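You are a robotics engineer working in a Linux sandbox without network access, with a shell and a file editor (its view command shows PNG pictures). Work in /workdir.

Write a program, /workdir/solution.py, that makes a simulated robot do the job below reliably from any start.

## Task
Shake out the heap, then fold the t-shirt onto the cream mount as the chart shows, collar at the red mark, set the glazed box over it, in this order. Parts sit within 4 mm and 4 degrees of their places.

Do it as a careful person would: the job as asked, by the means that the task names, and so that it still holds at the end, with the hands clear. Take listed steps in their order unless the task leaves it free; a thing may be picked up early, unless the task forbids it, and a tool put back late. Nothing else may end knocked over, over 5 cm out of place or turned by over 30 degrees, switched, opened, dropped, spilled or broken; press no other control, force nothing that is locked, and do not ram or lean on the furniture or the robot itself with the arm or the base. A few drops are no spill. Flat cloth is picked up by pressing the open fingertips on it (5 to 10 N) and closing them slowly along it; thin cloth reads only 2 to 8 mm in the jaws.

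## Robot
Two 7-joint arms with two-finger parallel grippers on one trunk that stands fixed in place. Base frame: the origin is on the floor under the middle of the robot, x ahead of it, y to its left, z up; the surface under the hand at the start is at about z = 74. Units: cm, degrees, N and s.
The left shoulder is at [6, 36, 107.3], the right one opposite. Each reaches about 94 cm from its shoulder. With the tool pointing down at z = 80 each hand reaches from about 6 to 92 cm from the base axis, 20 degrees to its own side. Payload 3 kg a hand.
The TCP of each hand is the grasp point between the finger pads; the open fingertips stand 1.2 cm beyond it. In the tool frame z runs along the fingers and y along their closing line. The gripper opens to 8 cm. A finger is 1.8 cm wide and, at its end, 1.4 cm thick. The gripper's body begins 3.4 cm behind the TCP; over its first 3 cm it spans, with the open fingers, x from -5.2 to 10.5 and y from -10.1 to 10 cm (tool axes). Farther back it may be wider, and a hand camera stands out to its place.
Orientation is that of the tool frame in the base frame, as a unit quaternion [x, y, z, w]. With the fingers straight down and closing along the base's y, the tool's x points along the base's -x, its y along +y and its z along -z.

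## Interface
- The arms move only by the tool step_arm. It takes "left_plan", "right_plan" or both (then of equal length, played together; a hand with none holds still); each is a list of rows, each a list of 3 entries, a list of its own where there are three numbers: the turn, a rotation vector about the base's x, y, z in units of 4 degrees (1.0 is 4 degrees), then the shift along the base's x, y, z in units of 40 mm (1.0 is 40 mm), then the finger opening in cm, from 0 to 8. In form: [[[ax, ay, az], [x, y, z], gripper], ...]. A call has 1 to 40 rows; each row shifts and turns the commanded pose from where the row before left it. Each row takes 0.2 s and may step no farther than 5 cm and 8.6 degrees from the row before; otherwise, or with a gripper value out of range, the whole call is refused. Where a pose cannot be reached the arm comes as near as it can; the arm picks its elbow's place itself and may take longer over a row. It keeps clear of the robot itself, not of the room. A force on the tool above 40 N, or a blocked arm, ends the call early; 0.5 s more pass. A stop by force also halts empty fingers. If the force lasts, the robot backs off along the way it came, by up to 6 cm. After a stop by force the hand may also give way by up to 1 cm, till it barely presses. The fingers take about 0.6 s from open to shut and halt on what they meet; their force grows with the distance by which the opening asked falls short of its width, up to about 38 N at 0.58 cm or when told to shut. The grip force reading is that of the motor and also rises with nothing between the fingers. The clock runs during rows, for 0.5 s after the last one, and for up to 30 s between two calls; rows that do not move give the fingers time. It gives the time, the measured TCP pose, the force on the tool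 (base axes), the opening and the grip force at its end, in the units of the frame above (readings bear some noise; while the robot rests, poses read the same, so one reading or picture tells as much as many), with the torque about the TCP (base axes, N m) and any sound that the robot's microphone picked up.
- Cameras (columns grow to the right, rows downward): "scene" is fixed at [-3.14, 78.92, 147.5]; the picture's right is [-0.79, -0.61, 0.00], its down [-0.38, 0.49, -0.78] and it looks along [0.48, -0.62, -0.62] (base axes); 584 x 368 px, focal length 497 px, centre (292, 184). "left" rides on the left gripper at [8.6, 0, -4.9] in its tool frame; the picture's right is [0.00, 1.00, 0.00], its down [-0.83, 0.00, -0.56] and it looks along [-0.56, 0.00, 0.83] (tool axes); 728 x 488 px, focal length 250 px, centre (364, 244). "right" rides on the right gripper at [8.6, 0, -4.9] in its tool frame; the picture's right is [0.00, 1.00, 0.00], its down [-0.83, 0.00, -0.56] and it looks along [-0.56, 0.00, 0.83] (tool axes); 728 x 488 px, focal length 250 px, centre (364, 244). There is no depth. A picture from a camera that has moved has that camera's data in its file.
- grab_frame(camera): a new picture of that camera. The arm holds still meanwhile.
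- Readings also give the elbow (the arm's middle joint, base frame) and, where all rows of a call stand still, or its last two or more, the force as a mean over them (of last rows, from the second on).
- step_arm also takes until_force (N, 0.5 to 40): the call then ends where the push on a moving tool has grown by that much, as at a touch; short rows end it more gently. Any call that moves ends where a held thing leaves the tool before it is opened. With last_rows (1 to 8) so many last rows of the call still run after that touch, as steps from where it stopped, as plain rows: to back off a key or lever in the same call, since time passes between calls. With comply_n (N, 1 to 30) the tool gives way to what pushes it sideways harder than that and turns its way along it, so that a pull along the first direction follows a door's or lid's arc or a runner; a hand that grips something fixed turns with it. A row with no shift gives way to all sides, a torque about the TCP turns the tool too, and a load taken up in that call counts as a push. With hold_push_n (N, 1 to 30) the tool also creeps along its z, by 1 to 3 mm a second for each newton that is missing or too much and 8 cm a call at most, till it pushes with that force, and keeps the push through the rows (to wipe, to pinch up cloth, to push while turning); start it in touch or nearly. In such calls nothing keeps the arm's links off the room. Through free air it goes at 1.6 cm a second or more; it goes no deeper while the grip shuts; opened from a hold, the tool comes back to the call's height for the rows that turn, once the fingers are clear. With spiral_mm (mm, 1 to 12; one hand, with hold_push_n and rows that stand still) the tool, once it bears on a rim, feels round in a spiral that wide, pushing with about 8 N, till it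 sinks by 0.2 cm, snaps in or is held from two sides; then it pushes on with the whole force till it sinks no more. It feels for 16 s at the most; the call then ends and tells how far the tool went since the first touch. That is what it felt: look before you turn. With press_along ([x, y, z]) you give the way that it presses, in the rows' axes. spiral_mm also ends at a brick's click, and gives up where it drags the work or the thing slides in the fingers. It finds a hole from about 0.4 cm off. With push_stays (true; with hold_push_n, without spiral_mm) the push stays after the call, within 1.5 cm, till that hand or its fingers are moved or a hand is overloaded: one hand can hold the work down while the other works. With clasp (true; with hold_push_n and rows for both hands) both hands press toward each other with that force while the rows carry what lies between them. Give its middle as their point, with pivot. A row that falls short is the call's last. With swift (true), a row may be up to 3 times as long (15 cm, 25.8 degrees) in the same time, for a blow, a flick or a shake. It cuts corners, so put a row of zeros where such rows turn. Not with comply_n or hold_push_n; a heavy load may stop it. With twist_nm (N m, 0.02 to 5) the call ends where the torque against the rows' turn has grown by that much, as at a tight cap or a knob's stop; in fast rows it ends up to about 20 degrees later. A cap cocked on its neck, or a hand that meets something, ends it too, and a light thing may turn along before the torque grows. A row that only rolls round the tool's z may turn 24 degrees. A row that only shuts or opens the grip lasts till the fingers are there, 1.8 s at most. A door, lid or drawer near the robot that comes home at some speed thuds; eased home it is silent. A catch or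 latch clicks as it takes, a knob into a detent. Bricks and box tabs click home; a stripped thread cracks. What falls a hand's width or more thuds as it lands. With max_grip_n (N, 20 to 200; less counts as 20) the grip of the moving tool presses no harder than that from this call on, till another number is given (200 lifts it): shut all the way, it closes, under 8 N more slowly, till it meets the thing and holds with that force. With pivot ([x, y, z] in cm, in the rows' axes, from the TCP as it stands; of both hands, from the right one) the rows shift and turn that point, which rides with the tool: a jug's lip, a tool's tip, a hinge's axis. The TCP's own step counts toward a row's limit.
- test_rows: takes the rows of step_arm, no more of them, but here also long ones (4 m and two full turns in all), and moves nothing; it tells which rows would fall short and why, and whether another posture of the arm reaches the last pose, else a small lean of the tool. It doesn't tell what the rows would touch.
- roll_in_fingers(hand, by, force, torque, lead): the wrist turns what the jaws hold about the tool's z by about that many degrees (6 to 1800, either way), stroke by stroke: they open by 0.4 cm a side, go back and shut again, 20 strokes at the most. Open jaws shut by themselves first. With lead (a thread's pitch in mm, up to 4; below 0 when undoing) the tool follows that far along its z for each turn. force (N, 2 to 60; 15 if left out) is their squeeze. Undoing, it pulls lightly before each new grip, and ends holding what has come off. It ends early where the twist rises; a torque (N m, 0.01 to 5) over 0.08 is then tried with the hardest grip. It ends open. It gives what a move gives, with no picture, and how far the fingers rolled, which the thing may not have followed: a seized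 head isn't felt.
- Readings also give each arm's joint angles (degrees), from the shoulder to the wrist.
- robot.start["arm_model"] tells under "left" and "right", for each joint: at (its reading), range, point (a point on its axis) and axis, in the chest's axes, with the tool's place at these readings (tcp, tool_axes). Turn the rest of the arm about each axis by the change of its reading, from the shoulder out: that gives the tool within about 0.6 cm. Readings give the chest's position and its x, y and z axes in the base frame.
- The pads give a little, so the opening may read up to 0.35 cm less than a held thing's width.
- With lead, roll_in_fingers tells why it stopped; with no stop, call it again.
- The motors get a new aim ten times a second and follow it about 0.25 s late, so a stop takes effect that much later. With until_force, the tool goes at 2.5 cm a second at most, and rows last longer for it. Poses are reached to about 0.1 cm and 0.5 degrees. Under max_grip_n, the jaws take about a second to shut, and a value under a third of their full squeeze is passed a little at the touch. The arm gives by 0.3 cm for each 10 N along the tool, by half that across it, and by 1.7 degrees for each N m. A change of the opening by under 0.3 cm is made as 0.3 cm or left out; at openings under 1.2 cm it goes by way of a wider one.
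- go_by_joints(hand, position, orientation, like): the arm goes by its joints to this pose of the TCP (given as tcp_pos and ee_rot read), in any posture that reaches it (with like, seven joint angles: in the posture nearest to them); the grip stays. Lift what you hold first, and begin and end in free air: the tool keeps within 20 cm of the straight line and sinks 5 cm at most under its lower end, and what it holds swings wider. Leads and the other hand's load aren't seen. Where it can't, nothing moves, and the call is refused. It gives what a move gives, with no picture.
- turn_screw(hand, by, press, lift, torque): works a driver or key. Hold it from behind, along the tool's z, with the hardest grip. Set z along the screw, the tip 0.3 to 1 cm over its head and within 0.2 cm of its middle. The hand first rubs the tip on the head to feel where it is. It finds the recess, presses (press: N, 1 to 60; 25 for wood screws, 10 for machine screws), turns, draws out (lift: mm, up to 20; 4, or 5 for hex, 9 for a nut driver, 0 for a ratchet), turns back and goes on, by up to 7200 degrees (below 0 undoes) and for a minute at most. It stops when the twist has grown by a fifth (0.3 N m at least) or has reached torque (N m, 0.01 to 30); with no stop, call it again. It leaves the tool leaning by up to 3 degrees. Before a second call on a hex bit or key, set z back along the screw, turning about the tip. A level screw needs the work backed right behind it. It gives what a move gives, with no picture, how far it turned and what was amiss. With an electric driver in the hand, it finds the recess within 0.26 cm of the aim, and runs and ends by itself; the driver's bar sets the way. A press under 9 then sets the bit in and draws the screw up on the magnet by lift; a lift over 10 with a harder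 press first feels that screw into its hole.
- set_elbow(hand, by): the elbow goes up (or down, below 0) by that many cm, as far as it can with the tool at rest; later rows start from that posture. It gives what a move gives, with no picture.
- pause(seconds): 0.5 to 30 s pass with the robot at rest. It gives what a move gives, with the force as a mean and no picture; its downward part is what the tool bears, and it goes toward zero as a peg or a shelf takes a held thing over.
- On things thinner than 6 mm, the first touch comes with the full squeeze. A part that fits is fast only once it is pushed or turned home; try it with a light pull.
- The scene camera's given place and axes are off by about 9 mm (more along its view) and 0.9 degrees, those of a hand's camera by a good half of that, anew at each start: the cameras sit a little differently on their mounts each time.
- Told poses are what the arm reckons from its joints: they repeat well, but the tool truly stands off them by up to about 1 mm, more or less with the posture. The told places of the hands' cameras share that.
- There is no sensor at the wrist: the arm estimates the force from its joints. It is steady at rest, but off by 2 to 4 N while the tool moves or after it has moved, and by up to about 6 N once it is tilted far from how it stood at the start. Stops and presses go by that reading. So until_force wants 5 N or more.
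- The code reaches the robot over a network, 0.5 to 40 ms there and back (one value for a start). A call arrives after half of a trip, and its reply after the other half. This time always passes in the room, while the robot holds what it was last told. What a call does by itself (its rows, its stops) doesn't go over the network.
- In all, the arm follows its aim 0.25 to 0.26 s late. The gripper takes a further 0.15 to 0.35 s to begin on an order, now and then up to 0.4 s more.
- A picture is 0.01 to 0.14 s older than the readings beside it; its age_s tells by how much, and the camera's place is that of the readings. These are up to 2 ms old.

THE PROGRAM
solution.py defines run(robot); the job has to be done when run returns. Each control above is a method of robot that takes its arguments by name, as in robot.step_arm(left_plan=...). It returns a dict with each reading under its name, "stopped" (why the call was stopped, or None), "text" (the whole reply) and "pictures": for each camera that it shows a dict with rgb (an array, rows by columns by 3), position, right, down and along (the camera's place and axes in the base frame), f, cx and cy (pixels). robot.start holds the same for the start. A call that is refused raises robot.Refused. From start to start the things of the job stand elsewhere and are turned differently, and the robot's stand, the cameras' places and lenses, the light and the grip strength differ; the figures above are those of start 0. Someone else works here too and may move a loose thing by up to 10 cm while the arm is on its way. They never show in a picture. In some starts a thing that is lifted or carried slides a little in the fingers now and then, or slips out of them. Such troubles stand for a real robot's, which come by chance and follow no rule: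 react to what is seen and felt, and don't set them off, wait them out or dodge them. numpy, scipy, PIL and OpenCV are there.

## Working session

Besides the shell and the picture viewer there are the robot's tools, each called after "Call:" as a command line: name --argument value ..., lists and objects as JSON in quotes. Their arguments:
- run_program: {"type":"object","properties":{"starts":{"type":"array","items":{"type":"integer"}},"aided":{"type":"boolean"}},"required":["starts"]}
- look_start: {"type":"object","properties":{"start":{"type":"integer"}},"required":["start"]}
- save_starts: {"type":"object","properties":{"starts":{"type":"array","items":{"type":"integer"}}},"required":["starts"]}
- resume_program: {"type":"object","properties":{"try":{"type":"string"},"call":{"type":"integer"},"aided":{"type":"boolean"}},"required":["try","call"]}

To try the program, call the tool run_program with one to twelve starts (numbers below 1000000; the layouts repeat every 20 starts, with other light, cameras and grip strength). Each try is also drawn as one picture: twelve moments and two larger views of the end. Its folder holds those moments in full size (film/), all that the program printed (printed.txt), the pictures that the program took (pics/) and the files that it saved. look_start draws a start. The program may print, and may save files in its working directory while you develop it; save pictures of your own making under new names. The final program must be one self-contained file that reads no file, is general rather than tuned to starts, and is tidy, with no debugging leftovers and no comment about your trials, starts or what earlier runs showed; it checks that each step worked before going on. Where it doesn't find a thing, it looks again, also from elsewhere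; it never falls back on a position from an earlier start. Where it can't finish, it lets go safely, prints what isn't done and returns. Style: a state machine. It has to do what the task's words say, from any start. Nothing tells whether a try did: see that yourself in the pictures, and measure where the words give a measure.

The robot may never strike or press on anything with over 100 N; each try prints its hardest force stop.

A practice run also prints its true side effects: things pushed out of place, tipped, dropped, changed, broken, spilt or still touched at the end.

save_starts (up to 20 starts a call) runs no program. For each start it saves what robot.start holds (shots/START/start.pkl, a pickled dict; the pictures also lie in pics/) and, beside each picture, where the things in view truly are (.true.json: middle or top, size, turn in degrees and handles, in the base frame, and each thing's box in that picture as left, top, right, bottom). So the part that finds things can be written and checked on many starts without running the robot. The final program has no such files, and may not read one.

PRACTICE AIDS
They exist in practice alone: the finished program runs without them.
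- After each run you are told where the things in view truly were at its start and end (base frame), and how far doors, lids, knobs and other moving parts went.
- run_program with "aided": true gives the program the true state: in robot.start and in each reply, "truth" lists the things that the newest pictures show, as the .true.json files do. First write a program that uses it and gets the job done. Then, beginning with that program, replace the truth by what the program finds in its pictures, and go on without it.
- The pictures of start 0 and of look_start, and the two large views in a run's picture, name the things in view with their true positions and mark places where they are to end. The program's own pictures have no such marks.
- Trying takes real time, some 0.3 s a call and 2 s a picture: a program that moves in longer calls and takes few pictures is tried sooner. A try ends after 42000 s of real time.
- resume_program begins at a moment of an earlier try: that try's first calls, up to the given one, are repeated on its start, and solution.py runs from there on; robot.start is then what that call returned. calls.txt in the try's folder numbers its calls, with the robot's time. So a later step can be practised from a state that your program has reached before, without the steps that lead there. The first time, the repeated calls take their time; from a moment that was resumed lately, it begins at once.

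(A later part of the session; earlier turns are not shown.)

```bash
cd /workdir; for s in 900 901 902 903 904 905 907 915 916 917 919 927; do echo "== $s"; cat runs/024_start$s/printed.txt | cut -c1-900 | grep -v "^ *$" | tr '\n' '|' | cut -c1-2200; echo; done
```

```text
== 900
sh sp sh sp lay_by_hem t=211.8 w=3498   fit0 #94 st0 56.1 -0.2 y180 -0.0 [0.6, 0.6, 0.3] [-19.5, 17.1]|t=212.8 w=3501   fit0 #96 st0 56.1 -0.2 y180 -0.2 [0.6, 0.7, 0.2] [-19.7, 17.1]|t=248.9 w=3901   fit1 #112 st0 56.4 0.7 y180 -0.4 [0.5, 0.5, 0.2] [-7.6, 20.0]|g 0.23 0.29 t=282.6 w=4221   fit2 #130 st0 56.7 -0.0 y180 -0.6 [0.4, 0.8, 0.3] [-8.1, 7.7]|slide_strip t=305.2 w=4384   fit2 #138 st0 58.9 -0.0 y180 -0.1 [0.3, 0.8, 0.3] [-8.1, 7.7]|g 0.85 0.49 g 0.38 0.43 fold_top t=341.9 w=5141   pk #155 A260 st13 (49.3 -0.3 y1.8 s17.3x16.0) True true [4.5, -58.4] 77.7|t=347.2 w=5198   pk #158 A259 st13 (49.3 -0.2 y2.0 s17.3x15.9) True true [4.5, -58.4] 77.4|t=349.6 w=5206   ch #162 [2.4 2.4] true top 77.4 neck 74.2|t=351.0 w=5210   pk #164 A259 st13 (49.4 -0.2 y2.4 s17.3x16.0) True true [4.5, -58.4] 77.4|g 0.72 g 0.67 carry_shirt t=383.2 w=5894   pk #181 A268 st14 (44.7 58.7 y4.1 s17.0x16.5) True true [0.1, 0.7] 79.6|t=391.1 w=6063   pk #186 A270 st14 (44.5 58.7 y2.2 s16.9x16.6) True true [-0.1, 0.7] 78.9|set_box t=452.2 w=6460   rim (43.9 58.7 y-0.2 s24.8x21.8) [81.88, 81.88, 81.84, 81.83]|Done: the folded shirt lies on the mount, under the box.|

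== 901
sh sh sp sh sp sp lay_by_hem t=268.8 w=4199   fit0 #116 st0 55.6 -0.4 y183 2.5 [1.0, 0.4, 0.4] [-17.4, 18.1]|t=269.9 w=4202   fit0 #118 st0 55.7 -0.4 y183 2.3 [1.1, 0.4, 0.5] [-17.3, 18.3]|t=305.2 w=4607   fit1 #134 st0 56.4 -0.4 y184 2.1 [1.1, 0.5, 0.5] [-17.7, 7.3]|g 0.18 0.3 t=339.8 w=5033   fit2 #152 st0 56.8 -0.7 y181 1.8 [0.7, 0.9, 0.6] [-7.6, 8.2]|g 0.8 0.67 g 0.38 0.42 fold_top t=387.1 w=5874   pk #172 A228 st12 (51.0 -1.0 y3.9 s14.1x16.2) False true [6.9, -59.4] 80.4|t=393.6 w=5951   pk #175 A228 st14 (55.3 -0.4 y-4.0 s14.2x16.4) False true [11.3, -58.9] 81.2|t=396.3 w=5959   ch #179 [4.8 5.8] true top 81.2 neck 78.4|t=402.0 w=6026   pk #182 A225 st13 (55.5 -0.6 y-3.9 s13.9x16.5) False true [11.5, -59.0] 81.2|t=404.7 w=6034   ch #186 [5.  5.8] true top 81.2 neck 78.3|t=409.7 w=6101   pk #189 A217 st13 (55.8 -0.8 y-3.9 s13.3x16.4) False true [12.0, -59.2] 81.3|t=412.5 w=6109   ch #193 [5.  5.8] true top 81.3 neck 78.2|t=414.1 w=6114   fit0 #195 st14 62.4 -1.0 y179 20.5 [1.0, 4.3, 0.4] [nan, nan]|sh sp sp lay_by_hem t=557.6 w=7742   fit0 #245 st14 57.7 0.2 y175 0.6 [0.6, 0.5, 0.3] [-16.4, 19.9]|turn_over t=602.7 w=8043   fit0 #262 st0 55.6 -6.0 y173 1.5 [0.4, 0.7, 0.6] [-20.6, 17.3]|t=603.8 w=8046   fit0 #264 st0 55.6 -6.0 y173 1.4 [0.4, 0.7, 0.7] [-20.7, 17.2]|t=648.8 w=8422   fit1 #280 st0 56.1 -4.9 y174 1.4 [0.5, 0.3, 0.3] [-7.4, 17.1]|g 0.26 0.29 t=691.7 w=8730   fit2 #298 st0 56.4 -5.5 y176 1.0 [0.7, 0.8, 0.3] [-7.6, 7.8]|slide_strip t=710.9 w=8836   fit2 #306 st0 58.2 -5.4 y176 1.4 [0.8, 0.9, 0.3] [-7.8, 7.9]|g 0.77 0.42 g 0.35 0.38 fold_top t=742.5 w=9184   pk #323 A265 st15 (49.8 -4.2 y5.2 s16.7x16.9) True true [4.8, -63.4] 78.0|t=748.3 w=9230   pk #326 A267 st15 (49.8 -4.2 y4.0 s16.8x17.1) True true [4.9, -63.4] 77.9|t=750.8 w=9237   ch #330 [1.6 1.8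] true top 77.9 neck 74.2|t=752.4 w=9242   pk #332 A267 st15 (49.8 -4.3 y3.3 s16.7x17.1) True true [4.9, -63.4] 77.9|g 0.69 g 0.66 carry_shirt t=792.2 w=9696   pk #349 A266 st15 (44.1 59.4 y-6.8 s16.9x16.3) True true [-0.8, 0.6] 79.2|t=800.4 w=9824   pk #354 A268 st15 (44.7 58.6 y-2.2 s16.7x16.7) True true [-0.3, -0.4] 79.0|set_box t=862.4 w=10179   rim (44.0 58.6 y-0.1 s24.8x21.8) [81.95, 81.99, 81.9

== 902
sh sp lay_by_hem t=153.9 w=2395   fit0 #72 st0 60.7 -0.6 y180 0.0 [0.5, 0.7, 0.3] [-20.2, 20.4]|t=155.0 w=2398   fit0 #74 st0 60.9 -0.6 y180 -0.2 [0.5, 0.7, 0.3] [-20.2, 20.4]|t=187.1 w=2673   fit1 #90 st0 61.1 -1.8 y180 -0.5 [0.5, 0.5, 0.5] [-20.8, 7.6]|g 0.25 0.25 t=220.4 w=2990   fit2 #108 st0 61.6 -0.4 y181 -1.0 [0.5, 0.5, 0.3] [-7.3, 7.5]|slide_strip t=240.1 w=3174   fit2 #116 st0 64.3 -0.1 y182 -0.4 [0.4, 0.5, 0.5] [-7.4, 7.5]|g 0.5 0.52 g 0.5 0.41 fold_top t=269.7 w=3645   pk #133 A252 st13 (53.9 0.5 y9.1 s17.2x15.1) True true [4.0, -63.3] 77.6|t=275.0 w=3718   pk #136 A253 st13 (54.0 0.5 y8.7 s17.4x15.0) True true [4.0, -63.2] 77.5|t=277.5 w=3727   ch #140 [2.2 2.4] true top 77.5 neck 74.2|t=279.0 w=3732   pk #142 A253 st13 (53.9 0.5 y8.6 s17.3x15.1) True true [4.0, -63.2] 77.5|g 0.76 g 0.7 carry_shirt t=312.2 w=4454   pk #159 A250 st14 (49.9 63.4 y-3.2 s17.3x14.7) True true [-0.1, 0.2] 79.3|t=319.9 w=4665   pk #164 A252 st15 (49.7 63.6 y-1.6 s17.3x14.9) True true [-0.4, 0.2] 78.7|set_box t=384.6 w=4955   rim (49.1 63.6 y-0.4 s24.8x21.8) [81.81, 81.88, 81.83, 81.89]|Done: the folded shirt lies on the mount, under the box.|

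== 903
sh sp sh sp lay_by_hem t=190.9 w=3254   fit0 #87 st0 56.0 -0.3 y179 2.6 [0.4, 0.6, 0.3] [-16.4, 20.6]|sp lay_by_hem t=268.1 w=4226   fit0 #115 st0 58.2 0.2 y185 0.0 [0.7, 0.6, 0.2] [-15.6, 17.0]|t=269.1 w=4229   fit0 #117 st0 58.3 0.3 y185 -0.2 [0.7, 0.6, 0.2] [-15.7, 17.1]|t=308.5 w=4656   fit1 #133 st0 59.8 -5.9 y183 -0.1 [0.4, 0.8, 0.4] [-20.7, 8.1]|g 0.25 0.22 t=349.1 w=5169   fit2 #151 st0 59.9 0.5 y184 -0.3 [0.4, 0.6, 0.2] [-7.5, 8.0]|g 0.4 0.4 g 0.36 0.4 fold_top t=390.6 w=5810   pk #171 A242 st11 (50.5 -1.1 y8.0 s16.4x14.9) True true [5.7, -59.1] 78.8|t=396.2 w=5868   pk #174 A248 st12 (50.7 -1.0 y8.5 s16.9x14.8) True true [5.7, -59.1] 77.7|t=398.6 w=5875   ch #178 [2.6 2.6] true top 77.7 neck 74.4|t=400.1 w=5880   pk #180 A248 st12 (50.7 -1.0 y8.9 s16.9x14.9) True true [5.7, -59.1] 77.7|g 0.76 g 0.76 carry_shirt t=439.4 w=6649   pk #197 A257 st15 (44.4 59.5 y-4.9 s17.2x15.3) True true [-0.4, 1.3] 79.5|t=447.6 w=6816   pk #202 A253 st15 (44.5 58.8 y0.5 s17.1x15.1) True true [-0.4, 0.6] 78.9|t=488 w=6946 #221 TROUBLE set_box: stopped in row 23 (left hand): the held thing left the tool; the commanded pose is now the measured one|t=497.8 w=6974   rim (41.0 35.8 y3.3 s24.8x21.8) [81.83, 80.93, 81.86, 80.97]|reset_box t=529.8 w=7147   rim (43.9 58.7 y-0.4 s24.8x21.8) [81.87, 81.9, 81.91, 81.94]|Done: the folded shirt lies on the mount, under the box.|

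== 904
t=23 w=65 #21 TROUBLE park_box: the box is no longer where it was seen|sh sp sh sp lay_by_hem t=200.1 w=3003   fit0 #93 st0 57.8 0.0 y179 0.1 [0.5, 0.8, 0.2] [-17.4, 20.2]|t=201.1 w=3007   fit0 #95 st0 57.9 -0.0 y179 -0.2 [0.4, 0.9, 0.2] [-17.4, 20.4]|t=232.3 w=3329   fit1 #111 st0 58.4 -0.4 y179 -0.5 [0.5, 0.4, 0.2] [-17.5, 7.4]|g 0.32 0.27 t=267.9 w=3745   fit2 #129 st0 58.7 0.7 y181 -0.5 [0.5, 0.5, 0.3] [-7.9, 7.7]|g 0.71 0.42 g 0.38 0.42 fold_top t=312.2 w=4484   pk #149 A248 st15 (51.3 0.2 y3.2 s16.9x15.2) True true [6.5, -58.3] 77.5|t=317.5 w=4559   pk #152 A248 st15 (51.2 0.2 y4.2 s16.7x15.2) True true [6.5, -58.3] 77.3|t=319.8 w=4568   ch #156 [2.6 2.8] true top 77.3 neck 74.3|t=321.2 w=4573   pk #158 A248 st15 (51.1 0.2 y4.6 s16.6x15.3) True true [6.5, -58.3] 77.3|g 0.73 g 0.69 carry_shirt t=356.7 w=5450   pk #175 A261 st15 (44.7 58.8 y-1.3 s16.8x16.3) True true [0.1, 0.7] 79.3|set_box t=418.1 w=5825   rim (44.0 58.8 y-0.4 s24.8x21.8) [81.9, 81.91, 81.93, 81.93]|Done: the folded shirt lies on the mount, under the box.|

== 905
sh sh sp sh sp lay_by_hem t=214.7 w=3472   fit0 #94 st14 57.5 -0.0 y178 0.4 [0.4, 0.9, 0.2] [-19.2, 18.4]|turn_over t=256 w=3915 #115 TROUBLE sort_out: stopped in row 2 (left hand): the arm was blocked (arm near the other arm); the commanded pose is now the measured one|t=274.9 w=3965   fit0 #123 st0 56.1 -4.2 y178 0.5 [0.6, 0.7, 0.4] [-20.6, 19.7]|t=275.9 w=3968   fit0 #125 st0 56.1 -4.2 y178 0.3 [0.7, 0.7, 0.3] [-20.6, 19.9]|t=303.3 w=4346   fit1 #138 st0 56.3 -3.8 y178 0.1 [0.5, 0.5, 0.5] [-7.4, 19.6]|g 0.23 0.23 t=341.8 w=4794   fit2 #156 st0 56.8 -5.0 y177 -0.4 [0.5, 0.7, 0.3] [-8.0, 7.9]|slide_strip t=362.1 w=4984   fit2 #164 st0 59.0 -5.3 y176 -0.3 [0.4, 0.8, 0.3] [-7.8, 8.0]|g 0.42 0.46 g 0.38 0.46 fold_top t=393.1 w=5551   pk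 #182 A263 st14 (48.9 -3.6 y-7.6 s17.4x15.7) True true [4.2, -62.1] 77.2|t=398.8 w=5627   pk #185 A263 st15 (48.8 -3.6 y-7.6 s17.2x15.8) True true [4.2, -62.1] 77.1|t=401.2 w=5635   ch #189 [2.2 2.4] true top 77.1 neck 74.2|t=402.6 w=5640   pk #191 A262 st15 (48.8 -3.6 y-7.2 s17.2x15.7) True true [4.2, -62.1] 77.1|g 0.87 g 0.72 carry_shirt t=437.5 w=6345   pk #207 A256 st14 (44.9 58.9 y-1.3 s16.9x15.2) True true [0.2, 0.5] 79.4|t=445.3 w=6575   pk #212 A262 st15 (44.5 58.4 y0.0 s17.0x15.6) True true [-0.1, -0.1] 78.6|t=473 w=6663 #227 TROUBLE set_box: the box is no longer where it was seen|t=489.6 w=6708   rim (34.6 -0.6 y0.7 s24.8x21.8) [80.9, 81.16, 80.99, 81.24]|set_box t=533.3 w=6917   rim (43.9 58.7 y-0.7 s24.8x21.8) [81.78, 81.86, 81.87, 81.95]|Done: the folded shirt lies on the mount, under the box.|

== 907
sh sh sp t=127 w=2131 #69 TROUBLE lay_by_hem: the hands can't get at the cloth|t=134 w=2150 #74 TROUBLE lay_by_hem: the hands can't get at the cloth|sh sp sp lay_by_hem t=267.6 w=4179   fit0 #126 st13 53.3 -0.1 y180 0.6 [0.8, 0.6, 0.0] [-20.3, 19.9]|turn_over t=308.9 w=4617   fit0 #146 st0 53.4 -4.4 y179 0.7 [0.6, 0.6, 0.2] [-20.1, 20.7]|t=309.9 w=4620   fit0 #148 st0 53.4 -4.4 y179 0.4 [0.6, 0.6, 0.3] [-20.2, 20.8]|t=346.5 w=5016   fit1 #164 st0 53.4 -5.9 y178 0.9 [0.4, 0.4, 0.6] [-19.8, 7.5]|g 0.26 0.35 t=391.9 w=5701   fit2 #182 st0 53.7 -1.4 y179 -0.1 [0.4, 0.6, 0.4] [-7.3, 7.3]|slide_strip t=413.0 w=5877   fit2 #190 st0 57.4 -0.9 y181 1.7 [0.5, 0.5, 0.6] [-7.3, 7.2]|t=422 w=5913 #197 TROUBLE fold_top: the hands can't get at the cloth|t=439.0 w=5955   fit2 #205 st0 57.4 -0.8 y181 1.8 [0.5, 0.6, 0.6] [-7.4, 7.2]|t=446 w=5978 #212 TROUBLE fold_top: the hands can't get at the cloth|t=462.7 w=6018   fit2 #220 st0 57.4 -0.8 y181 1.8 [0.5, 0.5, 0.6] [-7.3, 7.2]|g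 0.45 0.38 g 0.45 0.38 fold_top t=495.9 w=6654   pk #238 A265 st13 (48.8 -1.2 y3.9 s18.3x15.6) True true [3.7, -59.2] 77.3|t=500.8 w=6682   pk #241 A265 st12 (48.7 -1.2 y4.9 s18.2x15.5) True true [3.7, -59.2] 77.3|t=503.2 w=6690   ch #245 [2.  2.2] true top 77.3 neck 74.2|t=504.7 w=6696   pk #247 A265 st13 (48.7 -1.2 y4.5 s18.2x15.4) True true [3.7, -59.2] 77.3|g 0.7 g 0.7 carry_shirt t=539.0 w=7228   pk #265 A264 st14 (44.7 59.1 y1.1 s17.9x15.9) True true [-0.3, 1.2] 79.6|t=546.6 w=7352   pk #270 A263 st14 (44.6 59.1 y2.1 s17.8x15.7) True true [-0.3, 1.0] 79.1|t=554.0 w=7451   pk #275 A263 st14 (44.7 58.6 y0.0 s18.0x15.8) True true [-0.3, 0.6] 79.1|t=590 w=7547 #293 TROUBLE set_box: stopped in row 20 (left hand): the force on the tool passed its limit at 40 N (the readings are from after the stop); the commanded pose is now the measured one|t=602.2 w=7577   rim (41.2 31.5 y0.5 s24.8x21.8) [81.14, 80.76, 81.22, 80.84]|set_box t=640.5 w=7782   rim (43.9 58.7 y0.3 s24.8x21.8) [81.99, 81.94, 81.93, 81.88]|Done: the folded shirt lies on the mount, under the box.|

== 915
sh sp sp sp sh sp sp lay_by_hem t=304.3 w=4413   fit0 #128 st14 58.0 0.0 y178 0.5 [0.3, 0.7, 0.3] [-18.2, 19.7]|turn_over t=346.1 w=4959   fit0 #144 st0 56.4 -4.6 y173 0.3 [0.3, 0.7, 0.2] [-20.4, 20.3]|t=347.1 w=4963   fit0 #146 st0 56.6 -4.6 y174 0.1 [0.3, 0.8, 0.3] [-20.5, 20.3]|t=374.6 w=5277   fit1 #161 st0 56.6 -3.8 y175 0.4 [0.7, 1.2, 0.8] [-7.3, 19.4]|g 0.28 0.34 t=420.6 w=5956   fit2 #179 st0 56.8 -5.6 y170 -0.2 [0.4, 0.5, 0.4] [-7.2, 7.4]|slide_strip t=442.8 w=6121   fit2 #187 st0 60.0 -5.7 y171 -0.0 [0.5, 0.4, 0.4] [-7.2, 7.3]|g 0.81 0.71 g 0.37 0.62 fold_top t=476.5 w=6727   pk #205 A241 st14 (48.6 -3.7 y-11.7 s17.8x13.9) True true [3.5, -62.0] 77.4|t=482.1 w=6788   pk #208 A239 st15 (48.5 -3.7 y-11.9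 s17.6x14.0) True true [3.6, -62.0] 77.4|t=484.4 w=6796   ch #212 [2.2 2.4] true top 77.4 neck 75.0|t=486.0 w=6801   pk #214 A239 st15 (48.5 -3.7 y-11.6 s17.5x14.0) True true [3.6, -62.0] 77.4|g 0.87 g 0.81 carry_shirt t=521.3 w=7328   pk #231 A242 st15 (44.7 59.2 y-0.7 s17.1x14.0) True true [-0.2, 0.8] 79.6|t=529.8 w=7443   pk #236 A243 st15 (44.7 58.9 y-0.9 s17.1x14.2) True true [-0.2, 0.5] 78.6|set_box t=592.5 w=7691   rim (44.1 58.6 y-0.3 s24.8x21.8) [81.99, 81.94, 81.95, 81.9]|Done: the folded shirt lies on the mount, under the box.|

== 916
sh sp lay_by_hem t=128.8 w=2025   fit0 #64 st0 58.3 1.2 y183 0.1 [0.6, 0.8, 0.2] [-19.1, 16.7]|t=129.9 w=2029   fit0 #66 st0 58.5 1.2 y183 -0.1 [0.6, 0.9, 0.2] [-19.3, 16.8]|t=159.3 w=2364   fit1 #81 st0 59.1 6.8 y185 -0.2 [0.6, 0.7, 0.2] [-8.1, 20.2]|g 0.31 0.37 t=196.1 w=2799   fit2 #99 st0 59.8 3.4 y185 -0.1 [0.3, 0.6, 0.2] [-8.3, 7.8]|g 0.24 0.86 g 0.24 0.44 fold_top t=246.1 w=3717   pk #119 A224 st11 (51.6 3.1 y0.0 s15.2x15.0) False true [7.5, -65.4] 79.5|t=251.7 w=3810   pk #122 A260 st15 (52.7 3.2 y0.6 s17.4x15.1) True true [7.9, -65.4] 78.0|t=254.0 w=3818   ch #126 [2.8 3. ] true top 78.0 neck 75.4|t=255.5 w=3822   pk #128 A259 st15 (52.6 3.2 y0.7 s17.3x15.1) True true [7.9, -65.4] 78.0|g 0.73 g 0.68 carry_shirt t=290.0 w=4577   pk #145 A262 st14 (44.5 68.7 y3.3 s17.0x15.8) True true [0.0, 0.3] 79.2|t=297.6 w=4772   pk #150 A260 st14 (44.6 68.7 y1.3 s16.9x15.7) True true [0.0, 0.1] 78.5|set_box t=357.8 w=5085   rim (43.9 68.7 y0.4 s24.8x21.8) [82.01, 81.97, 81.95, 81.91]|Done: the folded shirt lies on the mount, under the box.|

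== 917
sh sp sh sp sp lay_by_hem t=234.1 w=3497   fit0 #108 st0 57.7 -13.2 y165 3.2 [0.5, 0.5, 0.2] [-20.2, 20.0]|sp lay_by_hem t=311.6 w=4391   fit0 #138 st0 56.9 -0.8 y177 -0.2 [0.8, 0.6, 0.3] [-18.1, 18.5]|t=312.6 w=4395   fit0 #140 st0 57.1 -0.9 y177 -0.4 [0.7, 0.6, 0.3] [-18.1, 18.4]|t=347.9 w=4733   fit1 #156 st0 57.3 -1.3 y174 0.0 [1.0, 0.4, 0.2] [-17.6, 7.2]|t=372 w=4885 #168 TROUBLE fold_sides: the cloth is not between the fingers|t=391.4 w=5011   fit1 #176 st0 57.8 0.1 y176 -0.4 [0.6, 0.4, 0.2] [-17.3, 7.5]|g 0.25 0.25 t=419.2 w=5472   fit2 #191 st0 57.9 -0.3 y179 -0.3 [0.4, 0.8, 0.2] [-8.4, 7.8]|slide_strip t=439.9 w=5645   fit2 #199 st0 59.1 -0.1 y180 0.0 [0.4, 0.9, 0.3] [-8.6, 7.8]|g 0.81 0.84 g 0.4 0.37 fold_top t=472.1 w=6146   pk #216 A265 st13 (49.8 -0.3 y1.8 s17.1x15.9) True true [4.9, -58.9] 78.1|t=477.3 w=6196   pk #219 A269 st14 (50.0 -0.2 y1.8 s17.4x16.0) True true [5.2, -58.9] 77.8|t=479.6 w=6203   ch #223 [2.  2.2] true top 77.8 neck 74.2|t=481.1 w=6208   pk #225 A269 st13 (50.1 -0.3 y1.3 s17.2x16.0) True true [5.2, -58.9] 77.8|g 0.43 g 0.43 carry_shirt t=514.0 w=6766   pk #242 A295 st11 (44.6 56.8 y5.0 s17.2x18.5) False true [-0.7, -1.5] 80.7|t=522.2 w=6942   pk #247 A296 st11 (44.6 58.6 y11.1 s17.4x18.2) False true [-0.7, 0.3] 80.0|t=531.3 w=7103   pk #252 A300 st10 (44.9 59.0 y23.5 s19.3x17.2) False true [-0.8, 0.8] 80.0|t=532.6 w=7108   fit0 #254 st11 51.3 54.0 y142 16.5 [1.0, 2.1, 1.9] [-6.4, 1.4]|sh t=549.9 w=7322 out of time|

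== 919
sh sp t=110 w=1867 #61 TROUBLE lay_by_hem: the hands can't get at the cloth|t=116 w=1885 #66 TROUBLE lay_by_hem: the hands can't get at the cloth|sh sp lay_by_hem t=209.7 w=3213   fit0 #104 st0 62.8 -0.2 y181 -0.1 [0.5, 0.7, 0.2] [-17.9, 17.7]|t=211.5 w=3219   fit0 #106 st0 62.9 -0.3 y181 -0.3 [0.4, 0.7, 0.2] [-18.1, 17.9]|t=242.9 w=3476   fit1 #122 st0 63.2 -0.8 y181 -0.3 [0.6, 0.7, 0.3] [-7.8, 17.5]|g 0.27 0.36 t=275.5 w=3829   fit2 #140 st0 63.4 -1.7 y176 -0.7 [0.4, 1.1, 0.2] [-8.5, 8.2]|slide_strip t=295.6 w=3998   fit2 #148 st0 64.1 -1.7 y177 -0.6 [0.4, 1.1, 0.3] [-8.6, 8.3]|g 0.23 0.85 g 0.23 0.41 fold_top t=326.5 w=4468   pk #165 A264 st12 (55.1 -1.8 y10.9 s16.4x16.5) True true [5.5, -60.5] 78.7|t=332.2 w=4553   pk #168 A270 st13 (55.2 -1.6 y11.6 s16.7x16.7) True true [5.7, -60.4] 78.1|t=334.6 w=4561   ch #172 [2.2 3.2] true top 78.1 neck 74.8|t=336.2 w=4567   pk #174 A270 st13 (55.2 -1.6 y11.0 s16.7x16.7) True true [5.7, -60.4] 78.1|g 0.79 g 0.7 carry_shirt t=373.4 w=5542   pk #191 A285 st13 (49.3 57.7 y-0.9 s16.2x18.0) False true [-0.2, -0.7] 80.0|t=381.0 w=5741   pk #196 A291 st13 (49.6 58.4 y-1.4 s16.0x18.7) False true [0.1, 0.0] 79.7|t=388.3 w=5882   pk #201 A291 st13 (49.5 58.4 y-0.9 s15.9x18.7) False true [0.0, 0.0] 79.6|t=389.8 w=5887   fit0 #203 st14 58.3 59.6 y186 16.3 [0.8, 2.6, 0.8] [-0.7, 7.2]|sh sp sp t=483.3 w=7245 out of time|

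== 927
sh sh sp sh sp sp lay_by_hem t=260.1 w=4251   fit0 #117 st0 53.2 -0.4 y181 -0.5 [0.0, 0.5, 0.3] [-17.2, 20.2]|t=261.1 w=4255   fit0 #119 st0 53.4 -0.4 y181 -0.6 [0.0, 0.6, 0.3] [-17.3, 20.1]|t=296.5 w=4642   fit1 #135 st0 53.8 -1.1 y181 1.0 [0.0, 0.6, 0.3] [-17.3, 7.8]|g 0.43 0.22 t=338.0 w=5260   fit2 #153 st0 53.8 0.3 y187 0.0 [0.0, 0.6, 0.3] [-7.8, 7.6]|slide_strip t=358.9 w=5492   fit2 #161 st0 57.2 1.0 y188 0.8 [0.4, 0.6, 0.5] [-8.0, 7.6]|slide_strip t=366.6 w=5615   fit2 #166 st0 57.4 0.9 y187 1.7 [0.4, 0.7, 0.5] [-8.0, 7.6]|g 0.19 0.37 g 0.15 0.37 fold_top t=402.4 w=6239   pk #185 A253 st13 (44.5 -2.3 y0.0 s16.0x16.7) False true [-0.1, -60.0] 78.5|t=404 w=6245 #187 TROUBLE smooth_collar: a hand did not reach its place|t=419.0 w=6286   pk #195 A246 st10 (44.4 -1.9 y11.2 s15.5x16.6) False true [-0.1, -60.0] 78.5|t=421.3 w=6294   ch #199 [3.4 3.8] true top 78.5 neck 76.8|t=426.8 w=6393   pk #202 A269 st11 (45.2 -1.7 y10.9 s17.0x16.8) True true [0.2, -60.0] 77.6|t=429.1 w=6401   ch #206 [2.  2.2] true top 77.6 neck 74.5|t=430.3 w=6406   pk #208 A268 st11 (45.2 -1.7 y10.9 s16.9x16.8) True true [0.2, -60.0] 77.6|g 0.47 g 0.43 carry_shirt t=453.7 w=6876   pk #222 A314 st13 (44.5 56.1 y58.4 s24.3x15.1) False true [-0.4, -2.3] 80.3|t=468.7 w=7192   pk #227 A321 st13 (44.2 58.6 y14.1 s24.2x14.4) False true [-0.1, 1.4] 79.6|t=478.2 w=7337   pk #232 A321 st14 (44.4 59.0 y6.8 s23.9x14.5) False true [0.3, 1.9] 79.8|t=479.6 w=7342   fit0 #234 st14 45.7 51.1 y97 17.1 [1.2, 1.7, 2.3] [-6.6, -2.8]|t=479.6 w=7342 out of time|
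```

```bash
cd /workdir; rm -rf src_v25; cp -r src src_v25; cat src/*.py > solution.py; python3 -m pyflakes solution.py; python3 -c "
import importlib.util
s=importlib.util.spec_from_file_location('s','solution.py'); m=importlib.util.module_from_spec(s); s.loader.exec_module(m); print(m.run)"; grep -n "truth\|open(\|environ\|Spy" solution.py; wc solution.py; rm -rf __pycache__; df -h /workdir | tail -1
```

```text
<function run at 0x7fb1af3d8720>
 1364  8612 70944 solution.py
/dev/vda        252G  1.9G   80G   3% /
python3.13: No module named pyflakes
```

Call:
run_program --starts '[1006,1007,1008,1009,1010,1011,1012,1013,1014,1017,1018,1019]' --aided false

```text
start 1006: the program ran to its end; ended at 442 s after 210 calls; force stops 0; side effects: none; picture: runs/025_start1006/film.png
truly, at the start (base frame, cm): baby t-shirt middle [45.1, 24.0, 77.2], its own corners (two of the hem, then the upper outer ends) [[40.2, 20.8, 74.2], [44.3, 21.6, 74.2], [53.1, 18.6, 74.5], [41.9, 32.7, 74.1]], the middle of its top edge [53.4, 28.6, 75.0], 24% lying open; glazed box middle [42.6, -6.3, 77.5], turned 58.0 degrees; cream mount middle [44.0, 58.5, 75.0], turned -90.0 degrees; box frame back middle [44.0, 58.5, 74.4], turned -90.0 degrees; folding chart middle [72.5, 24.9, 87.3], turned -90.0 degrees; card tray middle [69.7, 63.6, 76.7], turned 90.0 degrees
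truly, at the end (base frame, cm): baby t-shirt middle [44.1, 58.4, 76.7], its own corners (two of the hem, then the upper outer ends) [[49.2, 61.8, 76.4], [49.2, 56.1, 76.8], [48.8, 62.6, 76.9], [47.3, 54.0, 77.2]], the middle of its top edge [53.4, 59.3, 75.7], 29% lying open; glazed box middle [44.0, 58.6, 78.4], turned 90.0 degrees; cream mount middle [43.9, 58.5, 75.0], turned -90.0 degrees; box frame back middle [43.9, 58.5, 74.4], turned -90.0 degrees; card tray middle [69.7, 63.6, 76.7], turned 90.0 degrees; folding chart middle [72.5, 24.9, 87.3], turned -90.0 degrees
Done: the folded shirt lies on the mount, under the box.

start 1007: the program ran to its end; ended at 381 s after 182 calls; force stops 0; side effects: none; picture: runs/025_start1007/film.png
truly, at the start (base frame, cm): baby t-shirt middle [44.9, 26.0, 77.2], its own corners (two of the hem, then the upper outer ends) [[49.8, 29.2, 74.2], [45.7, 28.4, 74.2], [36.9, 31.4, 74.5], [48.1, 17.3, 74.1]], the middle of its top edge [36.6, 21.4, 75.0], 24% lying open; glazed box middle [42.6, -12.0, 77.5], turned 176.0 degrees; cream mount middle [44.0, 58.5, 75.0], turned -90.0 degrees; box frame back middle [44.0, 58.5, 74.4], turned -90.0 degrees; folding chart middle [66.0, 23.2, 87.3], turned -90.0 degrees; card tray middle [73.1, 64.6, 76.7], turned 88.0 degrees
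truly, at the end (base frame, cm): baby t-shirt middle [43.9, 59.2, 76.9], its own corners (two of the hem, then the upper outer ends) [[49.8, 60.0, 76.8], [49.2, 56.1, 76.5], [46.7, 64.4, 78.3], [42.5, 64.8, 76.7]], the middle of its top edge [53.1, 60.7, 76.3], 27% lying open; glazed box middle [44.0, 58.6, 78.4], turned 90.0 degrees; cream mount middle [44.0, 58.6, 75.0], turned -90.0 degrees; box frame back middle [44.1, 58.5, 74.4], turned -90.0 degrees; folding chart middle [66.0, 23.2, 87.3], turned -90.0 degrees; card tray middle [73.1, 64.6, 76.7], turned 88.0 degrees
Done: the folded shirt lies on the mount, under the box.

start 1008: the program ran to its end; ended at 629 s after 273 calls; force stops 0; side effects: none; picture: runs/025_start1008/film.png
truly, at the start (base frame, cm): baby t-shirt middle [55.1, 35.0, 77.1], its own corners (two of the hem, then the upper outer ends) [[58.2, 37.3, 74.1], [60.0, 30.3, 74.1], [58.9, 28.9, 74.1], [48.6, 39.9, 74.1]], the middle of its top edge [54.7, 30.8, 77.8], 21% lying open; glazed box middle [52.3, 9.5, 77.5], turned -157.0 degrees; cream mount middle [54.0, 68.5, 75.0], turned -90.0 degrees; box frame back middle [54.0, 68.5, 74.4], turned -90.0 degrees
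truly, at the end (base frame, cm): baby t-shirt middle [53.5, 68.5, 76.8], its own corners (two of the hem, then the upper outer ends) [[59.3, 70.8, 76.3], [58.0, 65.4, 76.1], [55.2, 71.6, 77.5], [55.7, 73.1, 76.3]], the middle of its top edge [63.0, 68.3, 75.9], 29% lying open; glazed box middle [53.9, 68.7, 78.4], turned 90.0 degrees; cream mount middle [53.9, 68.5, 75.0], turned -90.0 degrees; box frame back middle [53.9, 68.5, 74.4], turned -90.0 degrees; card tray middle [82.4, 73.6, 76.7], turned 83.0 degrees; folding chart middle [82.7, 35.8, 87.3], turned -91.0 degrees
Done: the folded shirt lies on the mount, under the box.

start 1009: the program ran to its end; ended at 565 s after 253 calls; force stops 0; side effects: none; picture: runs/025_start1009/film.png
truly, at the start (base frame, cm): baby t-shirt middle [50.1, 29.0, 77.2], its own corners (two of the hem, then the upper outer ends) [[45.2, 25.8, 74.2], [49.3, 26.6, 74.2], [58.1, 23.6, 74.5], [46.9, 37.7, 74.1]], the middle of its top edge [58.4, 33.6, 75.0], 24% lying open; glazed box middle [48.0, -4.5, 77.5], turned -14.0 degrees; cream mount middle [49.0, 63.5, 75.0], turned -90.0 degrees; box frame back middle [49.0, 63.5, 74.4], turned -90.0 degrees; folding chart middle [74.9, 23.9, 87.3], turned -92.0 degrees
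truly, at the end (base frame, cm): baby t-shirt middle [48.9, 63.6, 76.8], its own corners (two of the hem, then the upper outer ends) [[55.7, 67.9, 76.4], [54.8, 61.6, 76.7], [50.6, 68.4, 77.1], [50.2, 65.6, 76.0]], the middle of its top edge [57.8, 64.0, 75.7], 28% lying open; glazed box middle [49.0, 63.6, 78.4], turned -90.0 degrees; cream mount middle [49.0, 63.5, 75.0], turned -90.0 degrees; box frame back middle [49.0, 63.4, 74.4], turned -90.0 degrees; card tray middle [78.5, 64.8, 76.7], turned 93.0 degrees; folding chart middle [74.9, 23.9, 87.3], turned -92.0 degrees
Done: the folded shirt lies on the mount, under the box.

start 1010: the program ran to its end; ended at 452 s after 203 calls; force stops 0; side effects: none; picture: runs/025_start1010/film.png
truly, at the start (base frame, cm): baby t-shirt middle [45.0, 25.0, 77.1], its own corners (two of the hem, then the upper outer ends) [[41.8, 22.7, 74.1], [40.0, 29.7, 74.1], [41.1, 31.1, 74.1], [51.4, 20.1, 74.1]], the middle of its top edge [45.3, 29.2, 77.8], 21% lying open; glazed box middle [43.5, 1.8, 77.5], turned -12.0 degrees; cream mount middle [44.0, 58.5, 75.0], turned -90.0 degrees; box frame back middle [44.0, 58.5, 74.4], turned -90.0 degrees; folding chart middle [71.5, 23.3, 87.3], turned -94.0 degrees
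truly, at the end (base frame, cm): baby t-shirt middle [43.9, 58.3, 76.7], its own corners (two of the hem, then the upper outer ends) [[50.2, 58.5, 76.2], [49.4, 56.2, 76.4], [47.5, 62.1, 77.5], [45.8, 53.8, 76.5]], the middle of its top edge [53.1, 59.6, 75.7], 27% lying open; glazed box middle [43.9, 58.7, 78.4], turned -90.0 degrees; cream mount middle [43.9, 58.5, 75.0], turned -90.0 degrees; box frame back middle [43.9, 58.5, 74.4], turned -90.0 degrees; card tray middle [70.7, 66.8, 76.7], turned 91.0 degrees; folding chart middle [71.5, 23.3, 87.3], turned -94.0 degrees
Done: the folded shirt lies on the mount, under the box.

start 1011: the program ran to its end; ended at 706 s after 323 calls; force stops 0; side effects: none; picture: runs/025_start1011/film.png
truly, at the start (base frame, cm): baby t-shirt middle [45.1, 30.0, 77.1], its own corners (two of the hem, then the upper outer ends) [[48.2, 32.3, 74.1], [50.0, 25.3, 74.1], [48.9, 23.9, 74.1], [38.6, 34.9, 74.1]], the middle of its top edge [44.7, 25.8, 77.8], 21% lying open; glazed box middle [47.6, -3.9, 77.5], turned 178.0 degrees; cream mount middle [44.0, 63.5, 75.0], turned -90.0 degrees; box frame back middle [44.0, 63.5, 74.4], turned -90.0 degrees; folding chart middle [73.1, 28.3, 87.3], turned -90.0 degrees
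truly, at the end (base frame, cm): baby t-shirt middle [44.3, 63.6, 76.8], its own corners (two of the hem, then the upper outer ends) [[50.5, 65.1, 76.9], [50.2, 61.3, 76.4], [47.9, 65.2, 76.3], [46.3, 69.3, 77.1]], the middle of its top edge [52.5, 62.8, 75.7], 27% lying open; glazed box middle [44.0, 63.7, 78.4], turned 90.0 degrees; cream mount middle [44.0, 63.5, 75.0], turned -90.0 degrees; box frame back middle [44.0, 63.5, 74.4], turned -90.0 degrees; card tray middle [72.7, 70.8, 76.7], turned 84.0 degrees; folding chart middle [73.1, 28.3, 87.3], turned -90.0 degrees
Done: the folded shirt lies on the mount, under the box.

start 1012: the program ran to its end; ended at 468 s after 214 calls; force stops 0; side effects: none; picture: runs/025_start1012/film.png
truly, at the start (base frame, cm): baby t-shirt middle [50.1, 25.0, 77.1], its own corners (two of the hem, then the upper outer ends) [[53.2, 27.3, 74.1], [55.0, 20.3, 74.1], [53.9, 18.9, 74.1], [43.6, 29.9, 74.1]], the middle of its top edge [49.7, 20.8, 77.8], 21% lying open; glazed box middle [48.2, -10.9, 77.5], turned 93.0 degrees; cream mount middle [49.0, 58.5, 75.0], turned -90.0 degrees; box frame back middle [49.0, 58.5, 74.4], turned -90.0 degrees; folding chart middle [76.2, 19.3, 87.3], turned -87.0 degrees
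truly, at the end (base frame, cm): baby t-shirt middle [49.1, 58.6, 76.7], its own corners (two of the hem, then the upper outer ends) [[56.0, 61.8, 76.4], [54.7, 56.1, 76.1], [51.4, 62.2, 76.9], [50.6, 54.1, 76.6]], the middle of its top edge [58.0, 59.4, 75.7], 27% lying open; glazed box middle [49.0, 58.7, 78.4], turned 90.0 degrees; cream mount middle [49.0, 58.5, 75.0], turned -90.0 degrees; box frame back middle [49.0, 58.5, 74.4], turned -90.0 degrees; card tray middle [77.1, 58.7, 76.7], turned 87.0 degrees; folding chart middle [76.2, 19.3, 87.3], turned -87.0 degrees
Done: the folded shirt lies on the mount, under the box.

start 1013: the program ran to its end; ended at 454 s after 222 calls; force stops 0; side effects: none; picture: runs/025_start1013/film.png
truly, at the start (base frame, cm): baby t-shirt middle [54.9, 26.0, 77.2], its own corners (two of the hem, then the upper outer ends) [[59.8, 29.3, 74.2], [55.7, 28.4, 74.2], [46.9, 31.5, 74.5], [58.1, 17.3, 74.1]], the middle of its top edge [46.6, 21.5, 75.0], 24% lying open; glazed box middle [53.2, -1.1, 77.5], turned 67.0 degrees; cream mount middle [54.0, 58.5, 75.0], turned -90.0 degrees; box frame back middle [54.0, 58.5, 74.4], turned -90.0 degrees
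truly, at the end (base frame, cm): baby t-shirt middle [54.3, 59.2, 76.8], its own corners (two of the hem, then the upper outer ends) [[52.3, 52.2, 76.2], [47.8, 54.5, 76.9], [55.6, 60.4, 76.9], [55.1, 54.2, 77.5]], the middle of its top edge [55.0, 50.8, 76.8], 29% lying open; glazed box middle [54.0, 58.7, 78.4], turned 90.0 degrees; cream mount middle [54.0, 58.6, 75.0], turned -90.0 degrees; box frame back middle [54.0, 58.6, 74.4], turned -90.0 degrees; card tray middle [81.8, 59.4, 76.7], turned 89.0 degrees; folding chart middle [81.9, 22.3, 87.3], turned -86.0 degrees
carry_shirt: not all layers of the folded shirt are between the fingers
Done: the folded shirt lies on the mount, under the box.

start 1014: the program ran to its end; ended at 540 s after 240 calls; force stops 0; side effects: none; picture: runs/025_start1014/film.png
truly, at the start (base frame, cm): baby t-shirt middle [49.9, 30.0, 77.1], its own corners (two of the hem, then the upper outer ends) [[46.8, 27.7, 74.1], [45.0, 34.7, 74.1], [46.0, 36.2, 74.1], [56.4, 25.1, 74.1]], the middle of its top edge [50.3, 34.3, 77.8], 21% lying open; glazed box middle [50.3, 1.8, 77.5], turned -4.0 degrees; cream mount middle [49.0, 63.5, 75.0], turned -90.0 degrees; box frame back middle [49.0, 63.5, 74.4], turned -90.0 degrees; folding chart middle [75.3, 31.3, 87.3], turned -93.0 degrees
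truly, at the end (base frame, cm): baby t-shirt middle [48.9, 63.4, 76.8], its own corners (two of the hem, then the upper outer ends) [[53.8, 67.8, 76.4], [54.2, 62.9, 76.8], [54.0, 65.1, 76.3], [50.0, 59.4, 77.5]], the middle of its top edge [57.8, 63.7, 75.7], 28% lying open; glazed box middle [48.8, 63.5, 78.4], turned -90.0 degrees; cream mount middle [49.0, 63.5, 75.0], turned -90.0 degrees; box frame back middle [49.0, 63.5, 74.4], turned -90.0 degrees; folding chart middle [75.3, 31.3, 87.3], turned -93.0 degrees; card tray middle [76.5, 72.1, 76.7], turned 89.0 degrees
Done: the folded shirt lies on the mount, under the box.

start 1017: the program ran to its end; ended at 493 s after 228 calls; force stops 0; side effects: none; picture: runs/025_start1017/film.png
truly, at the start (base frame, cm): baby t-shirt middle [45.0, 25.1, 77.1], its own corners (two of the hem, then the upper outer ends) [[48.2, 27.3, 74.1], [50.0, 20.4, 74.1], [48.9, 18.9, 74.1], [38.6, 29.9, 74.1]], the middle of its top edge [44.7, 20.8, 77.8], 21% lying open; glazed box middle [40.1, 1.5, 77.5], turned -17.0 degrees; cream mount middle [44.0, 58.5, 75.0], turned -90.0 degrees; box frame back middle [44.0, 58.5, 74.4], turned -90.0 degrees; folding chart middle [69.1, 21.1, 87.3], turned -91.0 degrees
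truly, at the end (base frame, cm): baby t-shirt middle [43.7, 59.2, 76.6], its own corners (two of the hem, then the upper outer ends) [[49.9, 62.5, 76.5], [49.3, 54.7, 76.5], [45.8, 63.6, 77.5], [44.0, 66.6, 76.7]], the middle of its top edge [53.2, 59.4, 75.7], 30% lying open; glazed box middle [44.0, 58.6, 78.4], turned -90.0 degrees; cream mount middle [44.1, 58.5, 75.0], turned -90.0 degrees; box frame back middle [44.0, 58.6, 74.4], turned -90.0 degrees; card tray middle [72.9, 62.0, 76.7], turned 86.0 degrees; folding chart middle [69.1, 21.1, 87.3], turned -91.0 degrees
Done: the folded shirt lies on the mount, under the box.

start 1018: the program ran to its end; ended at 1778 s after 743 calls; force stops 5, the hardest at 92 N; side effects: none; picture: runs/025_start1018/film.png
truly, at the start (base frame, cm): baby t-shirt middle [50.1, 29.0, 77.2], its own corners (two of the hem, then the upper outer ends) [[45.2, 25.8, 74.2], [49.3, 26.6, 74.2], [58.1, 23.6, 74.5], [46.9, 37.7, 74.1]], the middle of its top edge [58.4, 33.6, 75.0], 24% lying open; glazed box middle [49.0, -3.8, 77.5], turned 32.0 degrees; folding chart middle [76.6, 31.1, 87.3], turned -89.0 degrees; cream mount middle [49.0, 63.5, 75.0], turned -90.0 degrees; box frame back middle [49.0, 63.5, 74.4], turned -90.0 degrees
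truly, at the end (base frame, cm): baby t-shirt middle [67.9, 16.3, 76.0], its own corners (two of the hem, then the upper outer ends) [[71.9, 20.7, 77.2], [73.5, 16.1, 76.1], [70.7, 13.1, 74.9], [71.3, 13.7, 75.7]], the middle of its top edge [74.1, 17.0, 79.2], 22% lying open; glazed box middle [76.5, -14.5, 77.5], turned 0.0 degrees; folding chart middle [80.4, 38.3, 87.3], turned -90.0 degrees; cream mount middle [49.1, 63.5, 75.0], turned -90.0 degrees; box frame back middle [49.0, 63.5, 74.4], turned -90.0 degrees
centre_shirt: stopped in row 6 (left hand): the force on the tool passed its limit at 48 N (the readings are from after the stop); the commanded pose is now the measured one
centre_shirt: stopped in row 14 (left hand): the force on the tool passed its limit at 46 N (the readings are from after the stop); the commanded pose is now the measured one
carry_shirt: stopped in row 11 (left hand): the force on the tool passed its limit at 77 N (the readings are from after the stop); the commanded pose is now the measured one
shake_out: the cloth is not between the fingers
shake_out: the cloth is not between the fingers
shake_out: the cloth is not between the fingers
shake_out: the cloth is not between the fingers
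carry_shirt: stopped in row 12 (left hand): the force on the tool passed its limit at 92 N (the readings are from after the stop); the commanded pose is now the measured one
carry_shirt: stopped in row 12 (left hand): the force on the tool passed its limit at 48 N (the readings are from after the stop); the commanded pose is now the measured one
Not done: the shirt is not folded onto the mount, and the box is not set over it.

start 1019: the program ran to its end; ended at 431 s after 203 calls; force stops 0; side effects: none; picture: runs/025_start1019/film.png
truly, at the start (base frame, cm): baby t-shirt middle [49.9, 25.0, 77.1], its own corners (two of the hem, then the upper outer ends) [[46.8, 22.7, 74.1], [45.0, 29.7, 74.1], [46.0, 31.2, 74.1], [56.4, 20.1, 74.1]], the middle of its top edge [50.3, 29.3, 77.8], 21% lying open; glazed box middle [48.9, -4.9, 77.5], turned -125.0 degrees; cream mount middle [49.0, 58.5, 75.0], turned -90.0 degrees; box frame back middle [49.0, 58.5, 74.4], turned -90.0 degrees; folding chart middle [77.4, 26.0, 87.3], turned -88.0 degrees
truly, at the end (base frame, cm): baby t-shirt middle [48.8, 58.5, 76.8], its own corners (two of the hem, then the upper outer ends) [[53.4, 59.2, 76.8], [54.0, 50.7, 76.5], [52.1, 49.7, 77.4], [51.8, 62.1, 76.7]], the middle of its top edge [58.2, 60.0, 76.0], 30% lying open; glazed box middle [49.0, 58.5, 78.4], turned 90.0 degrees; cream mount middle [48.9, 58.5, 75.0], turned -90.0 degrees; box frame back middle [48.9, 58.5, 74.4], turned -90.0 degrees; card tray middle [75.1, 64.8, 76.7], turned 95.0 degrees; folding chart middle [77.4, 26.0, 87.3], turned -88.0 degrees
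Done: the folded shirt lies on the mount, under the box.
```

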